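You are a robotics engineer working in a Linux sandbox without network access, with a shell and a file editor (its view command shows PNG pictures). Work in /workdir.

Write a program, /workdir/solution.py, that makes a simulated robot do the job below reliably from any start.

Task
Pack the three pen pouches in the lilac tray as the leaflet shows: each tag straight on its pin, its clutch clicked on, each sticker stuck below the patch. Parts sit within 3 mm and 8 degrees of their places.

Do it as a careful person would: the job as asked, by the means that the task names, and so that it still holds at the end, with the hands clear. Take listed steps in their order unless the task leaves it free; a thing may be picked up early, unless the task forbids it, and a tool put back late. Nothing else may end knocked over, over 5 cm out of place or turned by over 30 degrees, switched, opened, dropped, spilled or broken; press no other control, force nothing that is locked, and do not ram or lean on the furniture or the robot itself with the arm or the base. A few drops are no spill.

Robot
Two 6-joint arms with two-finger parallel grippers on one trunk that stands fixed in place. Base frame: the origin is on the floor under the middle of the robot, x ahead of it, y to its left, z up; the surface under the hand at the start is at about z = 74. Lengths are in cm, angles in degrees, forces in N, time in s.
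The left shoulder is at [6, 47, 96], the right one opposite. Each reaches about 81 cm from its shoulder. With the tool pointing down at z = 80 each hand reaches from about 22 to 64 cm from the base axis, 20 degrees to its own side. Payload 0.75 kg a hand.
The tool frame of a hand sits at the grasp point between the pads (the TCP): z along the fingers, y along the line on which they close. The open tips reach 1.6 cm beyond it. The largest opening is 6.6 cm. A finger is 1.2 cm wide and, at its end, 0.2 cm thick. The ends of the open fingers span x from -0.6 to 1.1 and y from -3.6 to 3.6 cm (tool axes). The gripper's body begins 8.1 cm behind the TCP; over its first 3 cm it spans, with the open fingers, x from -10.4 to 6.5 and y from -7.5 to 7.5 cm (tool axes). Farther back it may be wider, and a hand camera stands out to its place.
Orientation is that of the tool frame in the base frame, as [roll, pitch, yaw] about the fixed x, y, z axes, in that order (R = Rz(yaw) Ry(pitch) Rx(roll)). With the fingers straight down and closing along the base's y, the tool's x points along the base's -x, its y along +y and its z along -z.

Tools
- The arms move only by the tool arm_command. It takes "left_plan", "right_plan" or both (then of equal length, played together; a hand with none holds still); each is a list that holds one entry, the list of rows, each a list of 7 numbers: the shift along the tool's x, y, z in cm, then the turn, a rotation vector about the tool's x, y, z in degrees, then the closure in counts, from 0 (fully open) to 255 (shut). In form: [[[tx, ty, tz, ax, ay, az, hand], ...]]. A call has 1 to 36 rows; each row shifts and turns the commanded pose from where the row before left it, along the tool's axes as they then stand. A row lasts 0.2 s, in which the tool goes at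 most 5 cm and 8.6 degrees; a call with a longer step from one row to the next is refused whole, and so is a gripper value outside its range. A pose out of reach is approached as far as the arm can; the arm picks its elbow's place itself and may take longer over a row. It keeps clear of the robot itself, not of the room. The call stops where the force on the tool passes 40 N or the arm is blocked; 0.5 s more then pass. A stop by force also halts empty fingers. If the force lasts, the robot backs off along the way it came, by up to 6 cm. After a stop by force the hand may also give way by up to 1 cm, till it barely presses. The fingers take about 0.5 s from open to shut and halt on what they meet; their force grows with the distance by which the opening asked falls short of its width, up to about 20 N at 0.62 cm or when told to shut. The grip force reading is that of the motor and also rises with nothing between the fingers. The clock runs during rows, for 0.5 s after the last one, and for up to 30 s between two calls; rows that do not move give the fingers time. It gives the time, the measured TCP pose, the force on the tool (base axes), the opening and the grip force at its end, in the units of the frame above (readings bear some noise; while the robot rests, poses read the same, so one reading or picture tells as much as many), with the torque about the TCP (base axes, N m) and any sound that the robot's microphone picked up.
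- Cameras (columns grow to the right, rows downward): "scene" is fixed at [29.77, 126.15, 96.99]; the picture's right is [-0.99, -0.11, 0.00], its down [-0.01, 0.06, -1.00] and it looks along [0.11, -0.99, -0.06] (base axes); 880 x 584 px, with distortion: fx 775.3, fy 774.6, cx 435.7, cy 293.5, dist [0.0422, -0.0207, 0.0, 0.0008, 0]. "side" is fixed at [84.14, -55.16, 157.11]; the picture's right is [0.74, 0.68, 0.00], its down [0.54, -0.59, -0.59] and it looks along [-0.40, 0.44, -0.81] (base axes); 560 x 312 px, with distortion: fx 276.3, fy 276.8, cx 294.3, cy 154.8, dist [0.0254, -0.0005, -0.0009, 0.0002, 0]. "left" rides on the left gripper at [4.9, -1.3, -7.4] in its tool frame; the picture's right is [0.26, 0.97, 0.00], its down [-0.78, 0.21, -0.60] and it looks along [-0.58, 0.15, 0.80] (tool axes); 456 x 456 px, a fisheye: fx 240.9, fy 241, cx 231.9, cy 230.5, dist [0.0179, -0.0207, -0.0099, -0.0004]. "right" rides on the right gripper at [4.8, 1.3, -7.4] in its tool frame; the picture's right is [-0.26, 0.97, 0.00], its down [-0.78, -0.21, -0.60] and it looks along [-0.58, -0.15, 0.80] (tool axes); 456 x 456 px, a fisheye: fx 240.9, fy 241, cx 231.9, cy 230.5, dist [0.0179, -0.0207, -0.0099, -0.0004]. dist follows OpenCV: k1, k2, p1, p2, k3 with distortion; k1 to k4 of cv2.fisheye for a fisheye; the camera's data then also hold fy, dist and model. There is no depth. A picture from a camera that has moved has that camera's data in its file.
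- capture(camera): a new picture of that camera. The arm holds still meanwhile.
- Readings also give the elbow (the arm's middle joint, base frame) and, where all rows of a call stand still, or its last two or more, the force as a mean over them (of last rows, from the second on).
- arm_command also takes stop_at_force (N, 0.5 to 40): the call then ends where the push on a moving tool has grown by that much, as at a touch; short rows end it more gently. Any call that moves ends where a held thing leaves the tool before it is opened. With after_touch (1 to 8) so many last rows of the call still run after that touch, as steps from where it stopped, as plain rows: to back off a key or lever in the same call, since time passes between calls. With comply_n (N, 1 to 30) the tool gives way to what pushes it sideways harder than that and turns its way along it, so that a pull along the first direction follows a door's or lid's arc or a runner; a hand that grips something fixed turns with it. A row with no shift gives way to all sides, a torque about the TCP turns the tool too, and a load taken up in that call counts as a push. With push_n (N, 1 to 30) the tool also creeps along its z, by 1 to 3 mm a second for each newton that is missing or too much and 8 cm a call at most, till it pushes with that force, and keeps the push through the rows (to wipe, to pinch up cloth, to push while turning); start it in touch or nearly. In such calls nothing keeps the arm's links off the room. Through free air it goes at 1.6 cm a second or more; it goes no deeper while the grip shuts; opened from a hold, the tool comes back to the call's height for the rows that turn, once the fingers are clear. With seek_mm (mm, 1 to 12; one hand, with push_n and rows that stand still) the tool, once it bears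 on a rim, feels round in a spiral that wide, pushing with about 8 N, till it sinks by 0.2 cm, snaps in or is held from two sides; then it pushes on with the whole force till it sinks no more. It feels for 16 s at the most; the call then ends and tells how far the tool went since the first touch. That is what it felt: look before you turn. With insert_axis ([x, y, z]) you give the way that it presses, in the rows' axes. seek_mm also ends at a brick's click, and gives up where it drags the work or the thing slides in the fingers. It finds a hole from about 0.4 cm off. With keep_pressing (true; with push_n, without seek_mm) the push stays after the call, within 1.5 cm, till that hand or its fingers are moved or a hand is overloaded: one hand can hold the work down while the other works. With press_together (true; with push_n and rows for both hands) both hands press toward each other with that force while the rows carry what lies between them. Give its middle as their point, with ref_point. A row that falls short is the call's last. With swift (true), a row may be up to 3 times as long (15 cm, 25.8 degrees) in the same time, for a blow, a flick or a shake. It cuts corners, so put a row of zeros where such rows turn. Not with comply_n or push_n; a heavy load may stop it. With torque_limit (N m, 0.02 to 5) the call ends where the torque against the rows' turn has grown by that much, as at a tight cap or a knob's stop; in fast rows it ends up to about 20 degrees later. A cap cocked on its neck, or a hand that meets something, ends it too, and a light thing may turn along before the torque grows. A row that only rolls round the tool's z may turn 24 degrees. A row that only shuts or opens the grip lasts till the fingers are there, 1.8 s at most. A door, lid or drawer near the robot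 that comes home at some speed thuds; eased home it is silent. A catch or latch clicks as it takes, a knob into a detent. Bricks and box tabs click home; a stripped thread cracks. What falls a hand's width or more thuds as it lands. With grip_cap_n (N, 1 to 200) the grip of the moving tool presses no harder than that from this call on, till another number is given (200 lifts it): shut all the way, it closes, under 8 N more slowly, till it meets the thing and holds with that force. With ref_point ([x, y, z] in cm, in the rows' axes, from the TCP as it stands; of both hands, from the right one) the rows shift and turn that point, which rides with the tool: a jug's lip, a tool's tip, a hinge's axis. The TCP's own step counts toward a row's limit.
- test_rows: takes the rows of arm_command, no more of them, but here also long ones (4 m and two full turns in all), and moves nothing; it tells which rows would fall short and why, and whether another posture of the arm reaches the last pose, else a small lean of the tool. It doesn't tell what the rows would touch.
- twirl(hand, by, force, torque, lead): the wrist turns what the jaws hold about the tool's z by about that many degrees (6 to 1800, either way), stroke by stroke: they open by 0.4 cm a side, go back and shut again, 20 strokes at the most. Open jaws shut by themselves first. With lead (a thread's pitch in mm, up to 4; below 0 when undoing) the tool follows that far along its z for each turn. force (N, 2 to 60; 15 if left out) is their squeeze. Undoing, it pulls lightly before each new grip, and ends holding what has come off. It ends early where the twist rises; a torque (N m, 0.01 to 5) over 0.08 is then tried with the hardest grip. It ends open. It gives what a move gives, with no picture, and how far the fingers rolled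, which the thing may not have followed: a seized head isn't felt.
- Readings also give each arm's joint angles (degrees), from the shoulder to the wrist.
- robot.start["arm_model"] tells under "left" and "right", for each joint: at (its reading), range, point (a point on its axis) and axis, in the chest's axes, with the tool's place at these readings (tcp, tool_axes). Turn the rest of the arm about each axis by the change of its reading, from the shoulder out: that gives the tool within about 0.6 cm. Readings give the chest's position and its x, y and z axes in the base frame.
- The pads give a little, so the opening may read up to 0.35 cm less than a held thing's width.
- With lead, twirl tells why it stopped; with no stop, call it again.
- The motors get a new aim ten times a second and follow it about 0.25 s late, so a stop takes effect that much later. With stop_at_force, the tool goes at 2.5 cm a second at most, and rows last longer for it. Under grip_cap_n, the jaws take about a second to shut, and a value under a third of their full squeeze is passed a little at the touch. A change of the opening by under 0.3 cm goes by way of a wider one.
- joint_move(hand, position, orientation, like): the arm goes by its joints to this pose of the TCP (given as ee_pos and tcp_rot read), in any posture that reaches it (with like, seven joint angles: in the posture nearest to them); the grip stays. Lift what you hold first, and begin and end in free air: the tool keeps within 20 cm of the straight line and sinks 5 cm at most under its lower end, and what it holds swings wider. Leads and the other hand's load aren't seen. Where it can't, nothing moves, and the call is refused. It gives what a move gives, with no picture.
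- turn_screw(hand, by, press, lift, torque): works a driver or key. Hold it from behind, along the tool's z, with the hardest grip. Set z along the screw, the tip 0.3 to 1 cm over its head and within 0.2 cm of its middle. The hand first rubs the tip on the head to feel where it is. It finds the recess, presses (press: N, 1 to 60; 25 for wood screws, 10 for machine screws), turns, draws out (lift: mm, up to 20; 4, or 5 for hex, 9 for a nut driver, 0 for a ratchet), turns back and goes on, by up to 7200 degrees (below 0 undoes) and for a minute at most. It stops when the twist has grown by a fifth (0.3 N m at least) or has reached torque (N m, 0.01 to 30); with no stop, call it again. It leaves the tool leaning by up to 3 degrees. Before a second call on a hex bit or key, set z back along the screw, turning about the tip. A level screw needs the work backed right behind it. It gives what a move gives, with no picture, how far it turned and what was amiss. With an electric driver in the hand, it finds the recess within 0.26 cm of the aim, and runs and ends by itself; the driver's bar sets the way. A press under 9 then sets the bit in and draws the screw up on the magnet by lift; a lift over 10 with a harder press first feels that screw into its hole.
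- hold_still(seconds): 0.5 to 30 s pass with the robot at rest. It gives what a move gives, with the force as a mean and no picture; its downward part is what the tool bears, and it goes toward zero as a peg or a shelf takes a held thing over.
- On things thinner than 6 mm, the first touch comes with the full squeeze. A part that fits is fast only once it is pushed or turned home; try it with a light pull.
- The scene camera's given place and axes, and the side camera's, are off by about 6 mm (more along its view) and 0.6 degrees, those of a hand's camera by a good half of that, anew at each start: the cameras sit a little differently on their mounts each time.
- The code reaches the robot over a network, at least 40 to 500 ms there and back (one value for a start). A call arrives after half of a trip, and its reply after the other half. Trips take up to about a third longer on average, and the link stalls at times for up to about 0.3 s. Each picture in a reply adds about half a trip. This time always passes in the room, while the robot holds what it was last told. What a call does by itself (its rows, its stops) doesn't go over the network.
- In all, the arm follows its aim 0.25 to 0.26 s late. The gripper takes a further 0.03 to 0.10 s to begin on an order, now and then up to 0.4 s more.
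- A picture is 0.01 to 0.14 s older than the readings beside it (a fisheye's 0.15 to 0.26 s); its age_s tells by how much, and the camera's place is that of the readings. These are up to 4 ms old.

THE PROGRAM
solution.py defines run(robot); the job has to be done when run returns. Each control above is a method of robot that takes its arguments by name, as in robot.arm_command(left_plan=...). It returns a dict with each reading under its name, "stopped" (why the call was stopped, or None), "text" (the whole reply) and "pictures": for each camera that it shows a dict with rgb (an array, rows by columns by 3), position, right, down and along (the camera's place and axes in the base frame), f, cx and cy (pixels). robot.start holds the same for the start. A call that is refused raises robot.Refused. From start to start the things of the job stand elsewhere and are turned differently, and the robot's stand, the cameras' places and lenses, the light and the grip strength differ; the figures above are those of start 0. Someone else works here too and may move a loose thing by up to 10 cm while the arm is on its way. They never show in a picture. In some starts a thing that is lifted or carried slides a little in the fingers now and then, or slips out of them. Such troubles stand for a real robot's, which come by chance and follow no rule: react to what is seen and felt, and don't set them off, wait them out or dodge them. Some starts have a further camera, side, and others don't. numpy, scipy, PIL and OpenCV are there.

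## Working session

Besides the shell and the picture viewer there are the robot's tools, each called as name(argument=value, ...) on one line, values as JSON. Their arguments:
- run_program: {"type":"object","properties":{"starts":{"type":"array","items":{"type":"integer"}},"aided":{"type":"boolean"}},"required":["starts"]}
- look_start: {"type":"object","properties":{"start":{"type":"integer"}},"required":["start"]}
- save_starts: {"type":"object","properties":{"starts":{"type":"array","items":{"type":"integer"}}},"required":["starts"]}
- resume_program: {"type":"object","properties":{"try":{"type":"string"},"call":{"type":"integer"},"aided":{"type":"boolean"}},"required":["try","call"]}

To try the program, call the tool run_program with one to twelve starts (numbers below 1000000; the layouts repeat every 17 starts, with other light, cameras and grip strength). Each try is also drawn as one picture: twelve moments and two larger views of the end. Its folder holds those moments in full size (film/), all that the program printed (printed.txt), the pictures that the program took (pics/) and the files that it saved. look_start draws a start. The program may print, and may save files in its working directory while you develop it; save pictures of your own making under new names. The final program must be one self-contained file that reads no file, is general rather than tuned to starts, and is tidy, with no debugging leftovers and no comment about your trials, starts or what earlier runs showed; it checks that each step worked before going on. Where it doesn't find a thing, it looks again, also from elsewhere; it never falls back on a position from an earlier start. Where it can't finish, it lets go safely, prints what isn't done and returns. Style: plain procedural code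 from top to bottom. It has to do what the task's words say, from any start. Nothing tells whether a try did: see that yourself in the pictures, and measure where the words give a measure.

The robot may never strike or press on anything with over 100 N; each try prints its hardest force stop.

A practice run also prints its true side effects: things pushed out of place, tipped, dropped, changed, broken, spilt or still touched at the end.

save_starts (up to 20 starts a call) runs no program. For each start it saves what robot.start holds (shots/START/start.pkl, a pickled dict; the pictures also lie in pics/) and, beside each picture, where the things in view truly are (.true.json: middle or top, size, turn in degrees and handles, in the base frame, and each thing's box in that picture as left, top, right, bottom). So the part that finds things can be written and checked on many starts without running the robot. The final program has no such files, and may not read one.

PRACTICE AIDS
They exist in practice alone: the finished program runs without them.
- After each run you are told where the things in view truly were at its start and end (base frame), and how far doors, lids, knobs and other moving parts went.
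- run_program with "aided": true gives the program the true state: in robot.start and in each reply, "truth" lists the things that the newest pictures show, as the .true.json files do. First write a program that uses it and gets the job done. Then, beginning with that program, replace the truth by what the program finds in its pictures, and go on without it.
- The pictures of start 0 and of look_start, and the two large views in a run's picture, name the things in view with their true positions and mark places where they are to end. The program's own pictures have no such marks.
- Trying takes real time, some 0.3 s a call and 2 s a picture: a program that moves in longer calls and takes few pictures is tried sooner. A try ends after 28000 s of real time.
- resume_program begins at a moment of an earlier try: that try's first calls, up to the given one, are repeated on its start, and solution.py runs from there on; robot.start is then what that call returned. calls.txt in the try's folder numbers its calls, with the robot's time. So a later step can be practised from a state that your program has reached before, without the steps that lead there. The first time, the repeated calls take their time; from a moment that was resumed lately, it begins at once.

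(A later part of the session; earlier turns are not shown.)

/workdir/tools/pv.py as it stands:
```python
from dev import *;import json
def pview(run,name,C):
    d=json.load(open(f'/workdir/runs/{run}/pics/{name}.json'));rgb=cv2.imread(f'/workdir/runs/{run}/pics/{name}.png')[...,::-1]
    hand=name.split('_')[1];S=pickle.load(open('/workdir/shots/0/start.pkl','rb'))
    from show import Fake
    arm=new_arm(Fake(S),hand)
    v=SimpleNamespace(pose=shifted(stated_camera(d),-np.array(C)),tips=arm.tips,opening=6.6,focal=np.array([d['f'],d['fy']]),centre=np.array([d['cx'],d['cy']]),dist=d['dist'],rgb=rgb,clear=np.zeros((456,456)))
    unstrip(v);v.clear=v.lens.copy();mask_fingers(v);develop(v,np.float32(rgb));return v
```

run_program(starts=[70005,70015,80001,80002,80003,80004,80005,80006,80007,80008,80009,80010])

```text
start 70005: the program ran to its end; ended at 1426 s after 600 calls; force stops 0; side effects: none; picture: runs/075_start70005/film.png
truly, at the start (base frame, cm): black pen pouch middle [36.1, 18.1, 77.0], turned -174.0 degrees; small hang tag middle [35.9, -31.5, 76.2], turned -87.0 degrees; domed sticker middle [35.9, -46.1, 76.3], turned -90.0 degrees; blue pen pouch middle [42.5, 5.5, 77.0], turned -91.0 degrees; small hang tag middle [42.5, -31.5, 76.2], turned -94.0 degrees; domed sticker middle [42.5, -46.1, 76.3], turned -90.0 degrees; red pen pouch middle [47.4, 28.1, 76.8], turned -12.0 degrees; small hang tag middle [49.1, -31.5, 76.2], turned -88.0 degrees; domed sticker middle [49.1, -46.1, 76.3], turned -90.0 degrees; pin clutch middle [58.1, -17.5, 74.6], turned -150.0 degrees; pin clutch middle [31.1, -57.0, 74.6], turned -156.0 degrees; pin clutch middle [51.0, -26.9, 75.5], turned -92.0 degrees; lilac packing tray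 middle [43.3, -12.5, 75.7], turned -90.0 degrees; green work board middle [42.5, -12.5, 75.0], turned -90.0 degrees
truly, at the end (base frame, cm): black pen pouch middle [43.5, -4.4, 77.4], turned -90.0 degrees; small hang tag middle [48.3, -20.5, 78.6], turned -93.0 degrees; domed sticker middle [38.2, -20.6, 78.7], turned -91.0 degrees; blue pen pouch middle [43.5, -12.4, 77.4], turned -90.0 degrees; small hang tag middle [48.4, -4.5, 78.6], turned -85.0 degrees; domed sticker middle [38.3, -4.4, 78.6], turned -90.0 degrees; red pen pouch middle [43.4, -20.5, 77.4], turned -90.0 degrees; small hang tag middle [48.5, -12.4, 78.6], turned -93.0 degrees; domed sticker middle [38.4, -12.3, 78.6], turned -90.0 degrees; pin clutch middle [49.8, -12.4, 79.3], turned -104.0 degrees; pin clutch middle [49.6, -20.5, 79.3], turned 159.0 degrees; pin clutch middle [49.8, -4.4, 79.3], turned -108.0 degrees; green work board middle [42.5, -12.5, 75.0], turned -90.0 degrees

start 70015: the program ran to its end; ended at 1393 s after 648 calls; force stops 0; side effects: none; picture: runs/075_start70015/film.png
truly, at the start (base frame, cm): black pen pouch middle [42.1, 9.0, 77.0], turned -88.0 degrees; small hang tag middle [35.9, -36.5, 76.2], turned -87.0 degrees; domed sticker middle [35.9, -51.1, 76.3], turned -90.0 degrees; blue pen pouch middle [42.5, 0.5, 77.0], turned -91.0 degrees; small hang tag middle [42.5, -36.5, 76.2], turned -94.0 degrees; domed sticker middle [42.5, -51.1, 76.3], turned -90.0 degrees; red pen pouch middle [44.5, 22.5, 76.9], turned -14.0 degrees; small hang tag middle [49.1, -36.5, 76.2], turned -88.0 degrees; domed sticker middle [49.1, -51.1, 76.3], turned -90.0 degrees; pin clutch middle [54.3, -33.2, 75.5], turned 77.0 degrees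; pin clutch middle [36.1, -62.6, 74.6], turned -14.0 degrees; pin clutch middle [26.7, -40.9, 74.6], turned -122.0 degrees; lilac packing tray middle [43.3, -17.5, 75.7], turned -90.0 degrees; green work board middle [42.5, -17.5, 75.0], turned -90.0 degrees; tagging leaflet middle [75.2, -6.9, 87.3], turned -97.0 degrees
truly, at the end (base frame, cm): black pen pouch middle [43.5, -9.3, 77.4], turned -90.0 degrees; small hang tag middle [48.5, -17.5, 78.6], turned -89.0 degrees; domed sticker middle [38.4, -25.2, 78.6], turned -90.0 degrees; blue pen pouch middle [43.5, -17.5, 77.4], turned -90.0 degrees; small hang tag middle [48.5, -9.3, 78.6], turned -90.0 degrees; domed sticker middle [38.2, -17.5, 78.6], turned -90.0 degrees; red pen pouch middle [43.7, -25.3, 77.4], turned -90.0 degrees; small hang tag middle [48.7, -25.3, 78.6], turned -91.0 degrees; domed sticker middle [38.2, -9.3, 78.6], turned -90.0 degrees; pin clutch middle [49.8, -9.3, 79.3], turned 108.0 degrees; pin clutch middle [49.9, -25.3, 79.3], turned -59.0 degrees; pin clutch middle [49.8, -17.4, 79.3], turned -107.0 degrees; green work board middle [42.5, -17.5, 75.0], turned -90.0 degrees; lilac packing tray middle [43.5, -17.4, 75.7], turned -90.0 degrees
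truly, parts that move: brown mailer right front ear turns from 90 (shut) to 0 (open) degrees: -0 at the start, -0 to -0 on the way, -0 at the end

start 80001: the program ran to its end; ended at 1147 s after 552 calls; force stops 0; side effects: none; picture: runs/075_start80001/film.png
truly, at the start (base frame, cm): black pen pouch middle [36.1, 18.1, 77.0], turned -174.0 degrees; small hang tag middle [35.9, -31.5, 76.2], turned -87.0 degrees; domed sticker middle [35.9, -46.1, 76.3], turned -90.0 degrees; blue pen pouch middle [42.5, 5.5, 77.0], turned -91.0 degrees; small hang tag middle [42.5, -31.5, 76.2], turned -94.0 degrees; domed sticker middle [42.5, -46.1, 76.3], turned -90.0 degrees; red pen pouch middle [47.4, 28.1, 76.8], turned -12.0 degrees; small hang tag middle [49.1, -31.5, 76.2], turned -88.0 degrees; domed sticker middle [49.1, -46.1, 76.3], turned -90.0 degrees; pin clutch middle [58.1, -17.5, 74.6], turned -150.0 degrees; pin clutch middle [31.1, -57.0, 74.6], turned -156.0 degrees; pin clutch middle [51.0, -26.9, 75.5], turned -92.0 degrees; lilac packing tray middle [43.3, -12.5, 75.7], turned -90.0 degrees; green work board middle [42.5, -12.5, 75.0], turned -90.0 degrees
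truly, at the end (base frame, cm): black pen pouch middle [43.6, -4.5, 77.4], turned -90.0 degrees; small hang tag middle [48.6, -20.3, 78.6], turned -85.0 degrees; domed sticker middle [38.6, -4.5, 78.6], turned -89.0 degrees; blue pen pouch middle [43.6, -12.2, 77.4], turned -90.0 degrees; small hang tag middle [48.6, -4.5, 78.6], turned -86.0 degrees; domed sticker middle [38.3, -12.2, 78.6], turned -90.0 degrees; red pen pouch middle [43.6, -20.2, 77.4], turned -90.0 degrees; small hang tag middle [48.6, -12.2, 78.6], turned -88.0 degrees; domed sticker middle [38.4, -20.2, 78.6], turned -90.0 degrees; pin clutch middle [49.8, -12.2, 79.3], turned -105.0 degrees; pin clutch middle [49.9, -20.2, 79.3], turned -111.0 degrees; pin clutch middle [49.9, -4.5, 79.3], turned -122.0 degrees; green work board middle [42.5, -12.5, 75.0], turned -90.0 degrees; lilac packing tray middle [43.5, -12.3, 75.7], turned -90.0 degrees

start 80002: the program ran to its end; ended at 983 s after 466 calls; force stops 0; side effects: none; picture: runs/075_start80002/film.png
truly, at the start (base frame, cm): black pen pouch middle [42.1, 14.0, 77.0], turned -88.0 degrees; small hang tag middle [35.9, -31.5, 76.2], turned -87.0 degrees; domed sticker middle [35.9, -46.1, 76.3], turned -90.0 degrees; blue pen pouch middle [42.5, 5.5, 77.0], turned -91.0 degrees; small hang tag middle [42.5, -31.5, 76.2], turned -94.0 degrees; domed sticker middle [42.5, -46.1, 76.3], turned -90.0 degrees; red pen pouch middle [47.0, 30.0, 76.1], turned -83.0 degrees; small hang tag middle [49.1, -31.5, 76.2], turned -88.0 degrees; domed sticker middle [49.1, -46.1, 76.3], turned -90.0 degrees; pin clutch middle [45.8, -39.8, 75.5], turned 151.0 degrees; pin clutch middle [31.9, -47.5, 75.5], turned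 128.0 degrees; pin clutch middle [59.0, -52.7, 74.6], turned -105.0 degrees; lilac packing tray middle [43.3, -12.5, 75.7], turned -90.0 degrees; green work board middle [42.5, -12.5, 75.0], turned -90.0 degrees; tagging leaflet middle [76.0, -7.2, 87.3], turned -101.0 degrees
truly, at the end (base frame, cm): black pen pouch middle [43.6, -3.6, 77.4], turned -91.0 degrees; small hang tag middle [48.5, -11.9, 78.6], turned -89.0 degrees; domed sticker middle [38.2, -19.5, 78.6], turned -91.0 degrees; blue pen pouch middle [43.5, -11.8, 77.4], turned -91.0 degrees; small hang tag middle [48.6, -3.7, 78.6], turned -87.0 degrees; domed sticker middle [38.6, -3.5, 78.6], turned -91.0 degrees; red pen pouch middle [43.3, -19.6, 77.4], turned -91.0 degrees; small hang tag middle [48.3, -19.7, 78.6], turned -89.0 degrees; domed sticker middle [38.4, -11.8, 78.6], turned -92.0 degrees; pin clutch middle [49.8, -11.9, 79.3], turned 180.0 degrees; pin clutch middle [49.5, -19.7, 79.3], turned 143.0 degrees; pin clutch middle [49.9, -3.7, 79.3], turned -60.0 degrees; green work board middle [42.5, -12.5, 75.0], turned -90.0 degrees; lilac packing tray middle [43.4, -11.8, 75.7], turned -91.0 degrees

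start 80003: the program ran to its end; ended at 1350 s after 568 calls; force stops 0; side effects: none; picture: runs/075_start80003/film.png
truly, at the start (base frame, cm): black pen pouch middle [51.7, 15.5, 77.0], turned -107.0 degrees; small hang tag middle [40.9, -31.5, 76.2], turned -87.0 degrees; domed sticker middle [40.9, -46.1, 76.3], turned -90.0 degrees; blue pen pouch middle [47.5, 5.5, 77.0], turned -91.0 degrees; small hang tag middle [47.5, -31.5, 76.2], turned -94.0 degrees; domed sticker middle [47.5, -46.1, 76.3], turned -90.0 degrees; red pen pouch middle [48.4, 28.1, 76.8], turned 67.0 degrees; small hang tag middle [54.1, -31.5, 76.2], turned -88.0 degrees; domed sticker middle [54.1, -46.1, 76.3], turned -90.0 degrees; pin clutch middle [31.5, -35.4, 74.6], turned 151.0 degrees; pin clutch middle [69.4, -32.6, 74.6], turned -175.0 degrees; pin clutch middle [33.7, -17.0, 74.6], turned 4.0 degrees; lilac packing tray middle [48.3, -12.5, 75.7], turned -90.0 degrees; green work board middle [47.5, -12.5, 75.0], turned -90.0 degrees
truly, at the end (base frame, cm): black pen pouch middle [48.4, -4.6, 77.4], turned -90.0 degrees; small hang tag middle [53.3, -20.6, 78.6], turned -88.0 degrees; domed sticker middle [43.3, -20.7, 78.7], turned -89.0 degrees; blue pen pouch middle [48.5, -12.7, 77.4], turned -90.0 degrees; small hang tag middle [53.3, -4.7, 78.6], turned -89.0 degrees; domed sticker middle [43.6, -12.6, 78.6], turned -91.0 degrees; red pen pouch middle [48.4, -20.6, 77.4], turned -90.0 degrees; small hang tag middle [53.5, -12.7, 78.6], turned -88.0 degrees; domed sticker middle [43.4, -4.5, 78.6], turned -92.0 degrees; pin clutch middle [54.8, -12.7, 79.3], turned 120.0 degrees; pin clutch middle [54.6, -20.6, 79.3], turned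 -159.0 degrees; pin clutch middle [54.7, -4.6, 79.3], turned 34.0 degrees
truly, parts that move: brown mailer front wall turns from 90 (shut) to 0 (open) degrees: 0 at the start, 0 to 0 on the way, 0 at the end

start 80004: the program ran to its end; ended at 1489 s after 641 calls; force stops 0; side effects: none; picture: runs/075_start80004/film.png
truly, at the start (base frame, cm): black pen pouch middle [42.0, 28.5, 77.0], turned 94.0 degrees; small hang tag middle [45.9, -16.5, 76.2], turned -87.0 degrees; domed sticker middle [45.9, -31.1, 76.3], turned -90.0 degrees; blue pen pouch middle [64.9, 27.9, 76.9], turned -78.0 degrees; small hang tag middle [52.5, -16.5, 76.2], turned -94.0 degrees; domed sticker middle [52.5, -31.1, 76.3], turned -90.0 degrees; red pen pouch middle [51.1, 45.1, 76.1], turned -84.0 degrees; small hang tag middle [59.1, -16.5, 76.2], turned -88.0 degrees; domed sticker middle [59.1, -31.1, 76.3], turned -90.0 degrees; pin clutch middle [34.7, -7.5, 74.6], turned 30.0 degrees; pin clutch middle [62.8, -22.6, 75.5], turned -77.0 degrees; green work board middle [52.5, 2.5, 75.0], turned -90.0 degrees; lilac packing tray middle [53.3, 2.5, 75.7], turned -90.0 degrees
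truly, at the end (base frame, cm): black pen pouch middle [53.5, 10.6, 77.4], turned -90.0 degrees; small hang tag middle [58.6, -5.3, 78.6], turned -89.0 degrees; domed sticker middle [48.6, -5.2, 78.6], turned -92.0 degrees; blue pen pouch middle [53.6, 2.7, 77.4], turned -91.0 degrees; small hang tag middle [58.4, 10.6, 78.6], turned -93.0 degrees; domed sticker middle [48.6, 2.9, 78.6], turned -92.0 degrees; red pen pouch middle [53.6, -5.3, 77.4], turned -91.0 degrees; small hang tag middle [58.6, 2.6, 78.6], turned -91.0 degrees; domed sticker middle [48.5, 10.8, 78.6], turned -90.0 degrees; pin clutch middle [59.8, -5.3, 79.3], turned 93.0 degrees; pin clutch middle [59.7, 10.6, 79.3], turned 45.0 degrees; pin clutch middle [59.9, 2.6, 79.3], turned -34.0 degrees

start 80005: the program ran to its end; ended at 1265 s after 523 calls; force stops 0; side effects: none; picture: runs/075_start80005/film.png
truly, at the start (base frame, cm): black pen pouch middle [47.1, 24.0, 77.0], turned -88.0 degrees; small hang tag middle [40.9, -21.5, 76.2], turned -87.0 degrees; domed sticker middle [40.9, -36.1, 76.3], turned -90.0 degrees; blue pen pouch middle [47.5, 15.5, 77.0], turned -91.0 degrees; small hang tag middle [47.5, -21.5, 76.2], turned -94.0 degrees; domed sticker middle [47.5, -36.1, 76.3], turned -90.0 degrees; red pen pouch middle [40.0, 35.4, 77.0], turned 101.0 degrees; small hang tag middle [54.1, -21.5, 76.2], turned -88.0 degrees; domed sticker middle [54.1, -36.1, 76.3], turned -90.0 degrees; pin clutch middle [32.5, 11.2, 74.6], turned -103.0 degrees; pin clutch middle [35.7, -26.0, 75.5], turned 54.0 degrees; pin clutch middle [53.6, -48.6, 74.6], turned 34.0 degrees; lilac packing tray middle [48.3, -2.5, 75.7], turned -90.0 degrees; green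 work board middle [47.5, -2.5, 75.0], turned -90.0 degrees
truly, at the end (base frame, cm): black pen pouch middle [48.5, 5.7, 77.4], turned -90.0 degrees; small hang tag middle [53.5, -10.3, 78.6], turned -87.0 degrees; domed sticker middle [43.5, -10.3, 78.7], turned -90.0 degrees; blue pen pouch middle [48.6, -2.3, 77.4], turned -91.0 degrees; small hang tag middle [53.5, -2.5, 78.6], turned -88.0 degrees; domed sticker middle [43.5, -2.3, 78.7], turned -91.0 degrees; red pen pouch middle [48.5, -10.3, 77.4], turned -90.0 degrees; small hang tag middle [53.5, 5.7, 78.6], turned -88.0 degrees; domed sticker middle [43.4, 5.8, 78.6], turned -90.0 degrees; pin clutch middle [54.8, 5.7, 79.3], turned -132.0 degrees; pin clutch middle [54.8, -10.3, 79.3], turned 55.0 degrees; pin clutch middle [54.8, -2.4, 79.3], turned 138.0 degrees
truly, parts that move: brown mailer left front ear turns from 90 (shut) to 0 (open) degrees: -0 at the start, -0 to -0 on the way, -0 at the end

start 80006: the program ran to its end; ended at 1324 s after 588 calls; force stops 0; side effects: none; picture: runs/075_start80006/film.png
truly, at the start (base frame, cm): black pen pouch middle [49.5, 26.7, 77.0], turned 89.0 degrees; small hang tag middle [45.9, -21.5, 76.2], turned -87.0 degrees; domed sticker middle [45.9, -36.1, 76.3], turned -90.0 degrees; blue pen pouch middle [52.5, 15.5, 77.0], turned -91.0 degrees; small hang tag middle [52.5, -21.5, 76.2], turned -94.0 degrees; domed sticker middle [52.5, -36.1, 76.3], turned -90.0 degrees; red pen pouch middle [58.0, 35.5, 77.0], turned 96.0 degrees; small hang tag middle [59.1, -21.5, 76.2], turned -88.0 degrees; domed sticker middle [59.1, -36.1, 76.3], turned -90.0 degrees; pin clutch middle [37.0, -36.5, 74.6], turned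 -52.0 degrees; pin clutch middle [67.0, -16.3, 74.6], turned -14.0 degrees; lilac packing tray middle [53.3, -2.5, 75.7], turned -90.0 degrees; green work board middle [52.5, -2.5, 75.0], turned -90.0 degrees
truly, at the end (base frame, cm): black pen pouch middle [53.4, 5.7, 77.4], turned -90.0 degrees; small hang tag middle [58.3, -10.6, 78.6], turned -87.0 degrees; domed sticker middle [48.4, -10.5, 78.6], turned -90.0 degrees; blue pen pouch middle [53.5, -2.4, 77.4], turned -90.0 degrees; small hang tag middle [58.4, 5.8, 78.6], turned -93.0 degrees; domed sticker middle [48.3, -2.3, 78.6], turned -90.0 degrees; red pen pouch middle [53.4, -10.5, 77.4], turned -90.0 degrees; small hang tag middle [58.4, -2.6, 78.6], turned -85.0 degrees; domed sticker middle [48.3, 5.7, 78.6], turned -90.0 degrees; pin clutch middle [59.7, -2.4, 79.3], turned -123.0 degrees; pin clutch middle [59.7, 5.7, 79.3], turned -14.0 degrees; pin clutch middle [59.6, -10.5, 79.3], turned -155.0 degrees

start 80007: the program ran to its end; ended at 1455 s after 593 calls; force stops 0; side effects: none; picture: runs/075_start80007/film.png
truly, at the start (base frame, cm): black pen pouch middle [32.4, 28.8, 77.0], turned -86.0 degrees; small hang tag middle [35.9, -16.5, 76.2], turned -87.0 degrees; domed sticker middle [35.9, -31.1, 76.3], turned -90.0 degrees; blue pen pouch middle [42.5, 20.5, 77.0], turned -91.0 degrees; small hang tag middle [42.5, -16.5, 76.2], turned -94.0 degrees; domed sticker middle [42.5, -31.1, 76.3], turned -90.0 degrees; red pen pouch middle [52.5, 35.9, 77.0], turned -96.0 degrees; small hang tag middle [49.1, -16.5, 76.2], turned -88.0 degrees; domed sticker middle [49.1, -31.1, 76.3], turned -90.0 degrees; pin clutch middle [50.9, -39.6, 74.6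], turned -82.0 degrees; pin clutch middle [33.2, -45.7, 74.6], turned 136.0 degrees; pin clutch middle [27.8, -5.6, 74.6], turned 76.0 degrees; lilac packing tray middle [43.3, 2.5, 75.7], turned -90.0 degrees; green work board middle [42.5, 2.5, 75.0], turned -90.0 degrees
truly, at the end (base frame, cm): black pen pouch middle [43.7, 10.7, 77.4], turned -90.0 degrees; small hang tag middle [48.6, -5.5, 78.6], turned -87.0 degrees; domed sticker middle [38.5, -5.3, 78.6], turned -91.0 degrees; blue pen pouch middle [43.5, 2.6, 77.4], turned -91.0 degrees; small hang tag middle [48.5, 2.4, 78.6], turned -89.0 degrees; domed sticker middle [38.5, 2.7, 78.6], turned -91.0 degrees; red pen pouch middle [43.6, -5.4, 77.4], turned -91.0 degrees; small hang tag middle [48.6, 10.6, 78.6], turned -88.0 degrees; domed sticker middle [38.7, 10.7, 78.6], turned -90.0 degrees; pin clutch middle [49.8, 2.5, 79.3], turned -35.0 degrees; pin clutch middle [49.9, 10.7, 79.3], turned -73.0 degrees; pin clutch middle [49.9, -5.5, 79.3], turned -46.0 degrees

start 80008: the program ran to its end; ended at 1026 s after 479 calls; force stops 0; side effects: none; picture: runs/075_start80008/film.png
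truly, at the start (base frame, cm): black pen pouch middle [43.1, 10.0, 77.0], turned 85.0 degrees; small hang tag middle [40.9, -36.5, 76.2], turned -87.0 degrees; domed sticker middle [40.9, -51.1, 76.3], turned -90.0 degrees; blue pen pouch middle [47.5, 0.5, 77.0], turned -91.0 degrees; small hang tag middle [47.5, -36.5, 76.2], turned -94.0 degrees; domed sticker middle [47.5, -51.1, 76.3], turned -90.0 degrees; red pen pouch middle [48.2, 24.5, 76.7], turned -149.0 degrees; small hang tag middle [54.1, -36.5, 76.2], turned -88.0 degrees; domed sticker middle [54.1, -51.1, 76.3], turned -90.0 degrees; pin clutch middle [30.5, -27.3, 74.6], turned 178.0 degrees; pin clutch middle [35.0, -62.3, 74.6], turned -118.0 degrees; pin clutch middle [69.0, -30.7, 74.6], turned -177.0 degrees; lilac packing tray middle [48.3, -17.5, 75.7], turned -90.0 degrees; green work board middle [47.5, -17.5, 75.0], turned -90.0 degrees
truly, at the end (base frame, cm): black pen pouch middle [48.5, -9.3, 77.4], turned -90.0 degrees; small hang tag middle [53.5, -17.3, 78.6], turned -89.0 degrees; domed sticker middle [43.3, -25.3, 78.6], turned -91.0 degrees; blue pen pouch middle [48.5, -17.3, 77.4], turned -90.0 degrees; small hang tag middle [53.4, -9.3, 78.6], turned -89.0 degrees; domed sticker middle [43.4, -17.2, 78.6], turned -96.0 degrees; red pen pouch middle [48.5, -25.3, 77.4], turned -90.0 degrees; small hang tag middle [53.4, -25.4, 78.6], turned -89.0 degrees; domed sticker middle [43.2, -9.4, 78.6], turned -90.0 degrees; pin clutch middle [54.8, -17.3, 79.3], turned 178.0 degrees; pin clutch middle [54.7, -25.3, 79.3], turned -162.0 degrees; pin clutch middle [54.7, -9.3, 79.3], turned -133.0 degrees; green work board middle [47.5, -17.5, 75.0], turned -90.0 degrees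; lilac packing tray middle [48.4, -17.4, 75.7], turned -90.0 degrees

start 80009: the program ran to its end; ended at 1070 s after 493 calls; force stops 0; side effects: none; picture: runs/075_start80009/film.png
truly, at the start (base frame, cm): black pen pouch middle [42.1, 19.0, 77.0], turned -88.0 degrees; small hang tag middle [35.9, -26.5, 76.2], turned -87.0 degrees; domed sticker middle [35.9, -41.1, 76.3], turned -90.0 degrees; blue pen pouch middle [42.5, 10.5, 77.0], turned -91.0 degrees; small hang tag middle [42.5, -26.5, 76.2], turned -94.0 degrees; domed sticker middle [42.5, -41.1, 76.3], turned -90.0 degrees; red pen pouch middle [46.1, 40.5, 76.1], turned -88.0 degrees; small hang tag middle [49.1, -26.5, 76.2], turned -88.0 degrees; domed sticker middle [49.1, -41.1, 76.3], turned -90.0 degrees; pin clutch middle [63.4, -45.3, 74.6], turned -66.0 degrees; pin clutch middle [57.6, -29.7, 74.6], turned -91.0 degrees; pin clutch middle [29.7, -27.2, 74.6], turned -85.0 degrees; lilac packing tray middle [43.3, -7.5, 75.7], turned -90.0 degrees; green work board middle [42.5, -7.5, 75.0], turned -90.0 degrees
truly, at the end (base frame, cm): black pen pouch middle [43.5, 0.7, 77.4], turned -90.0 degrees; small hang tag middle [48.3, -7.3, 78.6], turned -87.0 degrees; domed sticker middle [38.4, -15.3, 78.6], turned -90.0 degrees; blue pen pouch middle [43.4, -7.3, 77.4], turned -90.0 degrees; small hang tag middle [48.4, 0.7, 78.6], turned -86.0 degrees; domed sticker middle [38.2, -7.3, 78.7], turned -90.0 degrees; red pen pouch middle [43.5, -15.3, 77.4], turned -90.0 degrees; small hang tag middle [48.5, -15.3, 78.6], turned -89.0 degrees; domed sticker middle [38.4, 0.7, 78.6], turned -91.0 degrees; pin clutch middle [49.6, -7.3, 79.3], turned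 -20.0 degrees; pin clutch middle [49.7, 0.7, 79.3], turned -61.0 degrees; pin clutch middle [49.8, -15.3, 79.3], turned -40.0 degrees

start 80010: the program ran to its end; ended at 1300 s after 545 calls; force stops 0; side effects: none; picture: runs/075_start80010/film.png
truly, at the start (base frame, cm): black pen pouch middle [47.1, 24.0, 77.0], turned -88.0 degrees; small hang tag middle [40.9, -21.5, 76.2], turned -87.0 degrees; domed sticker middle [40.9, -36.1, 76.3], turned -90.0 degrees; blue pen pouch middle [47.5, 15.5, 77.0], turned -91.0 degrees; small hang tag middle [47.5, -21.5, 76.2], turned -94.0 degrees; domed sticker middle [47.5, -36.1, 76.3], turned -90.0 degrees; red pen pouch middle [50.4, 35.6, 77.0], turned 52.0 degrees; small hang tag middle [54.1, -21.5, 76.2], turned -88.0 degrees; domed sticker middle [54.1, -36.1, 76.3], turned -90.0 degrees; pin clutch middle [59.1, -19.5, 75.5], turned -68.0 degrees; pin clutch middle [31.6, -40.9, 74.6], turned 26.0 degrees; pin clutch middle [60.2, -33.0, 74.7], turned 113.0 degrees; lilac packing tray middle [48.3, -2.5, 75.7], turned -90.0 degrees; green work board middle [47.5, -2.5, 75.0], turned -90.0 degrees
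truly, at the end (base frame, cm): black pen pouch middle [48.6, 5.4, 77.4], turned -90.0 degrees; small hang tag middle [53.4, -10.4, 78.6], turned -89.0 degrees; domed sticker middle [43.4, -10.5, 78.6], turned -89.0 degrees; blue pen pouch middle [48.5, -2.4, 77.4], turned -90.0 degrees; small hang tag middle [53.4, -2.6, 78.6], turned -85.0 degrees; domed sticker middle [43.4, -2.6, 78.6], turned -89.0 degrees; red pen pouch middle [48.5, -10.4, 77.4], turned -90.0 degrees; small hang tag middle [53.5, 5.2, 78.6], turned -88.0 degrees; domed sticker middle [43.7, 5.3, 78.6], turned -90.0 degrees; pin clutch middle [54.8, -2.4, 79.3], turned -55.0 degrees; pin clutch middle [54.8, 5.3, 79.3], turned -65.0 degrees; pin clutch middle [54.7, -10.4, 79.3], turned 157.0 degrees
```

```bash
cd /workdir; cp solution.py solution_075.py; rm -rf src_075; cp -r src src_075; for d in runs/075_*; do echo "== $d: $(wc -c < $d/printed.txt)"; cat $d/printed.txt | head -5; done; cat tools/t6.py | head -60; cd tools; timeout 500 python judge2.py 075
```

```text
== runs/075_start70005: 0
== runs/075_start70015: 0
== runs/075_start80001: 0
== runs/075_start80002: 0
== runs/075_start80003: 0
== runs/075_start80004: 0
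== runs/075_start80005: 0
== runs/075_start80006: 0
== runs/075_start80007: 0
== runs/075_start80008: 0
== runs/075_start80009: 0
== runs/075_start80010: 0
import numpy as np
# per start: pouches, tags, stickers (x,y,turn) and clutches (x,y), as reported after run 073
D={
50005:("48.5 5.7 -90 48.4 -2.4 -90 48.4 -10.4 -90","53.3 -10.4 -89 53.3 -2.3 -90 53.4 5.7 -91","43.3 -10.4 -90 43.3 -2.4 -90 43.1 5.6 -90","54.6 -2.4 54.7 5.7 54.7 -10.4"),
60012:("53.6 10.2 -90 53.5 2.4 -91 53.4 -5.6 -91","58.3 -5.8 -86 58.6 10.3 -95 58.5 2.3 -90","48.3 -5.6 -89 48.4 2.4 -90 48.5 10.1 -90","59.8 2.3 59.9 10.2 59.7 -5.7"),
60013:("48.5 5.6 -90 48.5 -2.4 -90 48.6 -10.6 -90","53.5 -10.7 -88 53.5 -2.5 -85 53.4 5.5 -88","43.4 -10.6 -90 43.4 -2.3 -89 43.5 5.6 -91","54.7 5.6 54.8 -10.6 54.8 -2.4"),
60014:("53.6 5.6 -90 53.7 -2.3 -90 53.6 -10.4 -91","58.6 -10.6 -88 58.5 5.6 -90 58.6 -2.4 -86","48.5 -10.5 -90 48.6 -2.2 -90 48.5 5.5 -88","59.9 -2.3 59.8 5.7 59.9 -10.5"),
60015:("43.4 10.7 -90 43.5 2.7 -90 43.4 -5.4 -91","48.3 -5.5 -88 48.4 2.7 -86 48.3 10.7 -89","38.3 -5.4 -95 38.1 2.8 -89 38.2 10.7 -90","49.7 2.7 49.7 10.7 49.6 -5.5"),
60016:("48.6 -9.4 -90 48.6 -17.5 -91 48.5 -25.3 -90","53.4 -25.3 -95 53.5 -9.5 -87 53.5 -17.5 -91","43.2 -25.3 -85 43.4 -17.5 -91 43.5 -9.3 -91","54.8 -17.6 54.7 -25.3 54.8 -9.4"),
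60017:("43.6 0.8 -90 43.6 -7.4 -89 43.5 -15.3 -91","48.5 -7.3 -85 48.5 0.9 -93 48.5 -15.3 -92","38.3 -15.2 -91 38.4 -7.4 -89 38.3 0.8 -91","49.8 -7.3 49.8 0.8 49.8 -15.3"),
60018:("48.5 5.6 -90 48.4 -2.4 -90 48.4 -10.5 -89","53.3 -10.4 -86 53.3 -2.3 -90 53.5 5.6 -90","43.3 -10.6 -89 43.4 -2.4 -90 43.4 5.6 -89","54.7 -2.4 54.8 5.6 54.6 -10.4"),
60019:("43.4 -9.3 -90 43.3 -17.5 -91 43.5 -25.5 -91","48.3 -17.6 -89 48.4 -9.4 -87 48.4 -25.5 -91","38.3 -25.3 -91 38.3 -17.5 -92 38.3 -9.4 -91","49.7 -9.3 49.7 -25.6 49.6 -17.6"),
60020:("43.4 -19.4 -89 43.5 -27.5 -90 43.5 -35.5 -91","48.4 -35.6 -85 48.3 -19.4 -88 48.4 -27.4 -89","38.4 -35.3 -95 38.4 -27.5 -89 38.1 -19.5 -88","49.6 -19.3 49.8 -27.5 49.7 -35.5"),
60021:("53.6 5.6 -90 53.6 -2.5 -91 53.4 -10.7 -90","58.4 -10.7 -86 58.6 5.7 -92 58.6 -2.6 -91","48.3 -10.7 -89 48.6 -2.4 -90 48.3 5.6 -92","59.7 -10.7 59.9 5.6 59.9 -2.6"),
60022:("43.5 0.7 -90 43.5 -7.4 -91 43.3 -15.5 -90","48.5 -7.6 -89 48.5 0.7 -92 48.3 -15.5 -91","38.3 -15.6 -90 38.4 -7.4 -91 38.4 0.7 -90","49.7 0.7 49.8 -7.5 49.6 -15.5")}
for s,r in D.items():
    P,T,S,C=(np.array(x.split(),float).reshape(3,-1) for x in r);P,T,S,C=(a[np.argsort(a[:,1])] for a in (P,T,S,C))
    u=np.stack([np.cos(np.radians(P[:,2]+90)),np.sin(np.radians(P[:,2]+90))],1);o=str(s)
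    for n,A,d in (('tag',T,4.92),('sticker',S,-5.1),('clutch',C,6.2)):
        o+=f" | {n} {np.linalg.norm(A[:,:2]-P[:,:2]-d*u,axis=1).max()*10:.1f}mm"+(f" {np.abs(A[:,2]-P[:,2]).max():.0f}deg" if A.shape[1]>2 else '')
    print(o)
075_start70005 | pouch n3 1.8mm 0deg | tag n3 2.6mm 8deg | sticker n3 2.2mm 1deg | printed: -
075_start70015 | pouch n3 1.7mm 0deg | tag n3 1.4mm 6deg | sticker n3 2.6mm 0deg | printed: -
075_start80001 | pouch n3 2.3mm 0deg | tag n2 2.3mm 5deg | sticker n3 1.4mm 1deg | printed: -
075_start80002 | pouch n3 1.6mm 0deg | tag n3 2.5mm 7deg | sticker n3 1.0mm 1deg | printed: -
075_start80003 | pouch n3 1.5mm 1deg | tag n2 2.2mm 2deg | sticker n3 1.2mm 2deg | printed: -
075_start80004 | pouch n1 0.1mm 0deg | tag n0 | sticker n1 1.8mm 1deg | printed: -
075_start80005 | pouch n3 1.9mm 1deg | tag n2 2.0mm 3deg | sticker n3 1.3mm 0deg | printed: -
075_start80006 | pouch n2 1.3mm 1deg | tag n0 | sticker n2 1.7mm 0deg | printed: -
075_start80007 | pouch n3 1.9mm 1deg | tag n3 2.0mm 3deg | sticker n3 0.8mm 0deg | printed: -
075_start80008 | pouch n3 1.7mm 0deg | tag n3 1.3mm 1deg | sticker n3 2.0mm 6deg | printed: -
075_start80009 | pouch n3 2.1mm 0deg | tag n1 0.5mm 0deg | sticker n3 1.1mm 1deg | printed: -
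075_start80010 | pouch n3 1.6mm 0deg | tag n1 1.5mm 3deg | sticker n3 1.9mm 1deg | printed: -
```

View /workdir/runs/075_start70005/film.png

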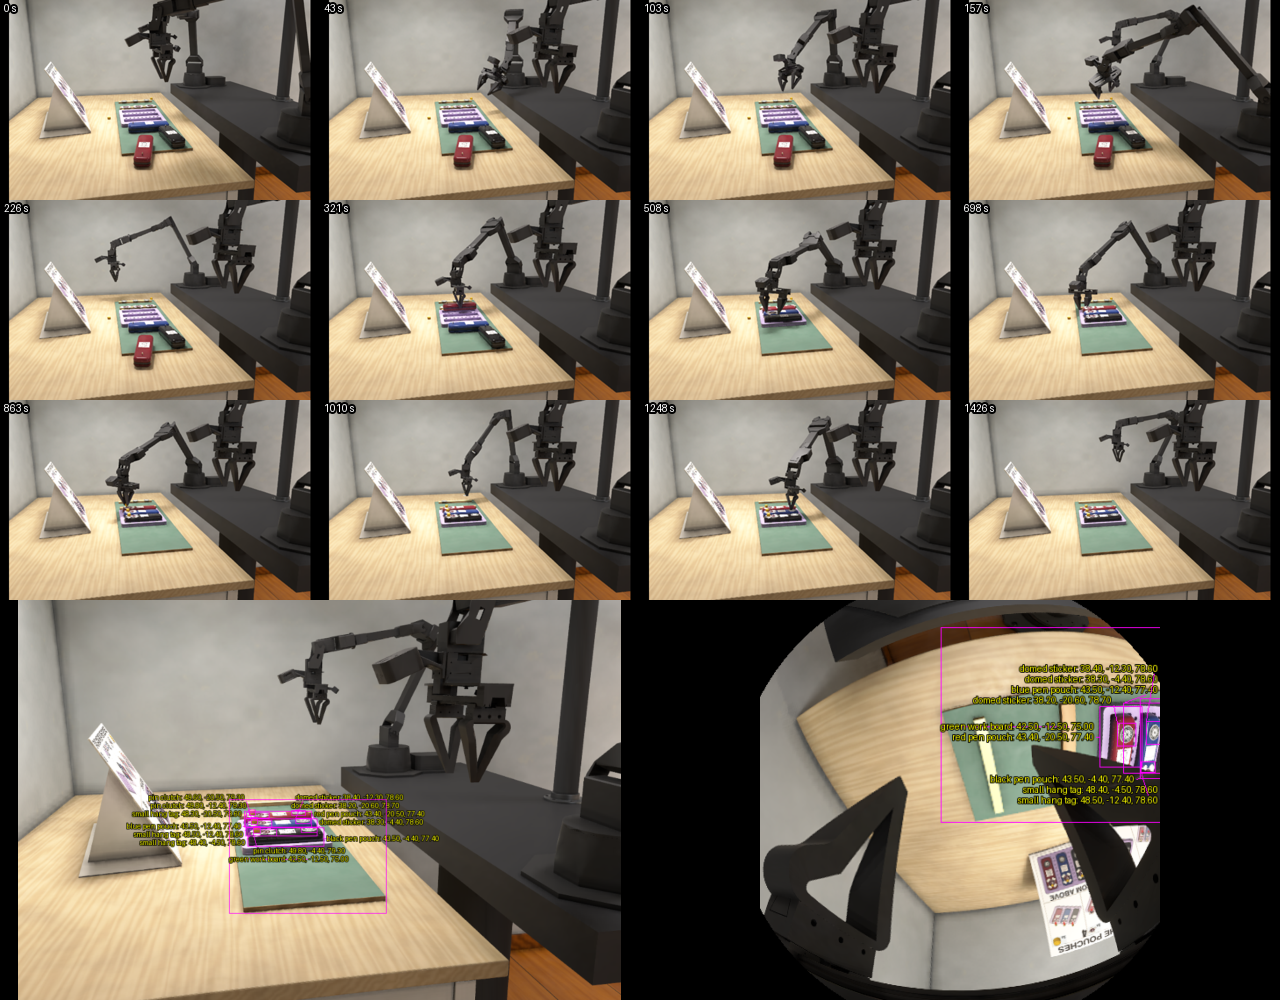

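```bash
cd /workdir; cat > tools/t7.py <<'E'
import numpy as np
D={
70005:("43.5 -4.4 -90 43.5 -12.4 -90 43.4 -20.5 -90","48.3 -20.5 -93 48.4 -4.5 -85 48.5 -12.4 -93","38.2 -20.6 -91 38.3 -4.4 -90 38.4 -12.3 -90","49.8 -12.4 49.6 -20.5 49.8 -4.4"),
70015:("43.5 -9.3 -90 43.5 -17.5 -90 43.7 -25.3 -90","48.5 -17.5 -89 48.5 -9.3 -90 48.7 -25.3 -91","38.4 -25.2 -90 38.2 -17.5 -90 38.2 -9.3 -90","49.8 -9.3 49.9 -25.3 49.8 -17.4"),
80001:("43.6 -4.5 -90 43.6 -12.2 -90 43.6 -20.2 -90","48.6 -20.3 -85 48.6 -4.5 -86 48.6 -12.2 -88","38.6 -4.5 -89 38.3 -12.2 -90 38.4 -20.2 -90","49.8 -12.2 49.9 -20.2 49.9 -4.5"),
80002:("43.6 -3.6 -91 43.5 -11.8 -91 43.3 -19.6 -91","48.5 -11.9 -89 48.6 -3.7 -87 48.3 -19.7 -89","38.2 -19.5 -91 38.6 -3.5 -91 38.4 -11.8 -92","49.8 -11.9 49.5 -19.7 49.9 -3.7"),
80003:("48.4 -4.6 -90 48.5 -12.7 -90 48.4 -20.6 -90","53.3 -20.6 -88 53.3 -4.7 -89 53.5 -12.7 -88","43.3 -20.7 -89 43.6 -12.6 -91 43.4 -4.5 -92","54.8 -12.7 54.6 -20.6 54.7 -4.6"),
80004:("53.5 10.6 -90 53.6 2.7 -91 53.6 -5.3 -91","58.6 -5.3 -89 58.4 10.6 -93 58.6 2.6 -91","48.6 -5.2 -92 48.6 2.9 -92 48.5 10.8 -90","59.8 -5.3 59.7 10.6 59.9 2.6"),
80005:("48.5 5.7 -90 48.6 -2.3 -91 48.5 -10.3 -90","53.5 -10.3 -87 53.5 -2.5 -88 53.5 5.7 -88","43.5 -10.3 -90 43.5 -2.3 -91 43.4 5.8 -90","54.8 5.7 54.8 -10.3 54.8 -2.4"),
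80006:("53.4 5.7 -90 53.5 -2.4 -90 53.4 -10.5 -90","58.3 -10.6 -87 58.4 5.8 -93 58.4 -2.6 -85","48.4 -10.5 -90 48.3 -2.3 -90 48.3 5.7 -90","59.7 -2.4 59.7 5.7 59.6 -10.5"),
80007:("43.7 10.7 -90 43.5 2.6 -91 43.6 -5.4 -91","48.6 -5.5 -87 48.5 2.4 -89 48.6 10.6 -88","38.5 -5.3 -91 38.5 2.7 -91 38.7 10.7 -90","49.8 2.5 49.9 10.7 49.9 -5.5"),
80008:("48.5 -9.3 -90 48.5 -17.3 -90 48.5 -25.3 -90","53.5 -17.3 -89 53.4 -9.3 -89 53.4 -25.4 -89","43.3 -25.3 -91 43.4 -17.2 -96 43.2 -9.4 -90","54.8 -17.3 54.7 -25.3 54.7 -9.3"),
80009:("43.5 0.7 -90 43.4 -7.3 -90 43.5 -15.3 -90","48.3 -7.3 -87 48.4 0.7 -86 48.5 -15.3 -89","38.4 -15.3 -90 38.2 -7.3 -90 38.4 0.7 -91","49.6 -7.3 49.7 0.7 49.8 -15.3"),
80010:("48.6 5.4 -90 48.5 -2.4 -90 48.5 -10.4 -90","53.4 -10.4 -89 53.4 -2.6 -85 53.5 5.2 -88","43.4 -10.5 -89 43.4 -2.6 -89 43.7 5.3 -90","54.8 -2.4 54.8 5.3 54.7 -10.4")}
for s,r in D.items():
    P,T,S,C=(np.array(x.split(),float).reshape(3,-1) for x in r);P,T,S,C=(a[np.argsort(a[:,1])] for a in (P,T,S,C))
    u=np.stack([np.cos(np.radians(P[:,2]+90)),np.sin(np.radians(P[:,2]+90))],1);o=str(s)
    for n,A,d in (('tag',T,4.92),('sticker',S,-5.05),('clutch',C,6.25)):
        o+=f" | {n} {np.linalg.norm(A[:,:2]-P[:,:2]-d*u,axis=1).max()*10:.1f}mm"+(f" {np.abs(A[:,2]-P[:,2]).max():.0f}deg" if A.shape[1]>2 else '')
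    print(o, np.round(S[:,0]-P[:,0],1))
E
python tools/t7.py; head -5 runs/075_start70005/calls.txt | cut -c1-400; ls runs/075_start70005 | head; for d in runs/075_*; do echo "$d thud $(grep -ci thud $d/calls.txt) left $(grep -ci 'left the\|leaves\|slip' $d/calls.txt) click $(grep -ci click $d/calls.txt)"; done
```

```text
70005 | tag 1.0mm 5deg | sticker 1.8mm 1deg | clutch 0.5mm [-5.2 -5.1 -5.2]
70015 | tag 0.8mm 1deg | sticker 2.7mm 0deg | clutch 1.1mm [-5.3 -5.3 -5.3]
80001 | tag 1.3mm 5deg | sticker 2.5mm 1deg | clutch 0.5mm [-5.2 -5.3 -5. ]
80002 | tag 0.8mm 4deg | sticker 1.0mm 1deg | clutch 0.5mm [-5.1 -5.1 -5. ]
80003 | tag 1.0mm 2deg | sticker 1.8mm 2deg | clutch 0.5mm [-5.1 -4.9 -5. ]
80004 | tag 1.2mm 3deg | sticker 2.1mm 1deg | clutch 1.2mm [-5. -5. -5.]
80005 | tag 1.2mm 3deg | sticker 1.1mm 0deg | clutch 0.5mm [-5.  -5.1 -5.1]
80006 | tag 2.0mm 5deg | sticker 1.8mm 0deg | clutch 0.5mm [-5.  -5.2 -5.1]
80007 | tag 1.4mm 4deg | sticker 0.5mm 0deg | clutch 0.5mm [-5.1 -5.  -5. ]
80008 | tag 1.0mm 1deg | sticker 2.7mm 6deg | clutch 0.5mm [-5.2 -5.1 -5.3]
80009 | tag 0.8mm 4deg | sticker 1.5mm 1deg | clutch 0.5mm [-5.1 -5.2 -5.1]
80010 | tag 2.0mm 5deg | sticker 2.1mm 1deg | clutch 1.1mm [-5.1 -5.1 -4.9]
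1 3.8 s arm_command
2 7.0 s arm_command
3 7.3 s capture
4 11.0 s arm_command
5 11.3 s capture
calls.txt
film
film.png
pics
printed.txt
solution.py
runs/075_start70005 thud 0 left 0 click 0
runs/075_start70015 thud 0 left 0 click 0
runs/075_start80001 thud 0 left 0 click 0
runs/075_start80002 thud 0 left 0 click 0
runs/075_start80003 thud 0 left 0 click 0
runs/075_start80004 thud 0 left 0 click 0
runs/075_start80005 thud 0 left 0 click 0
runs/075_start80006 thud 0 left 0 click 0
runs/075_start80007 thud 0 left 0 click 0
runs/075_start80008 thud 0 left 0 click 0
runs/075_start80009 thud 0 left 0 click 0
runs/075_start80010 thud 0 left 0 click 0
```

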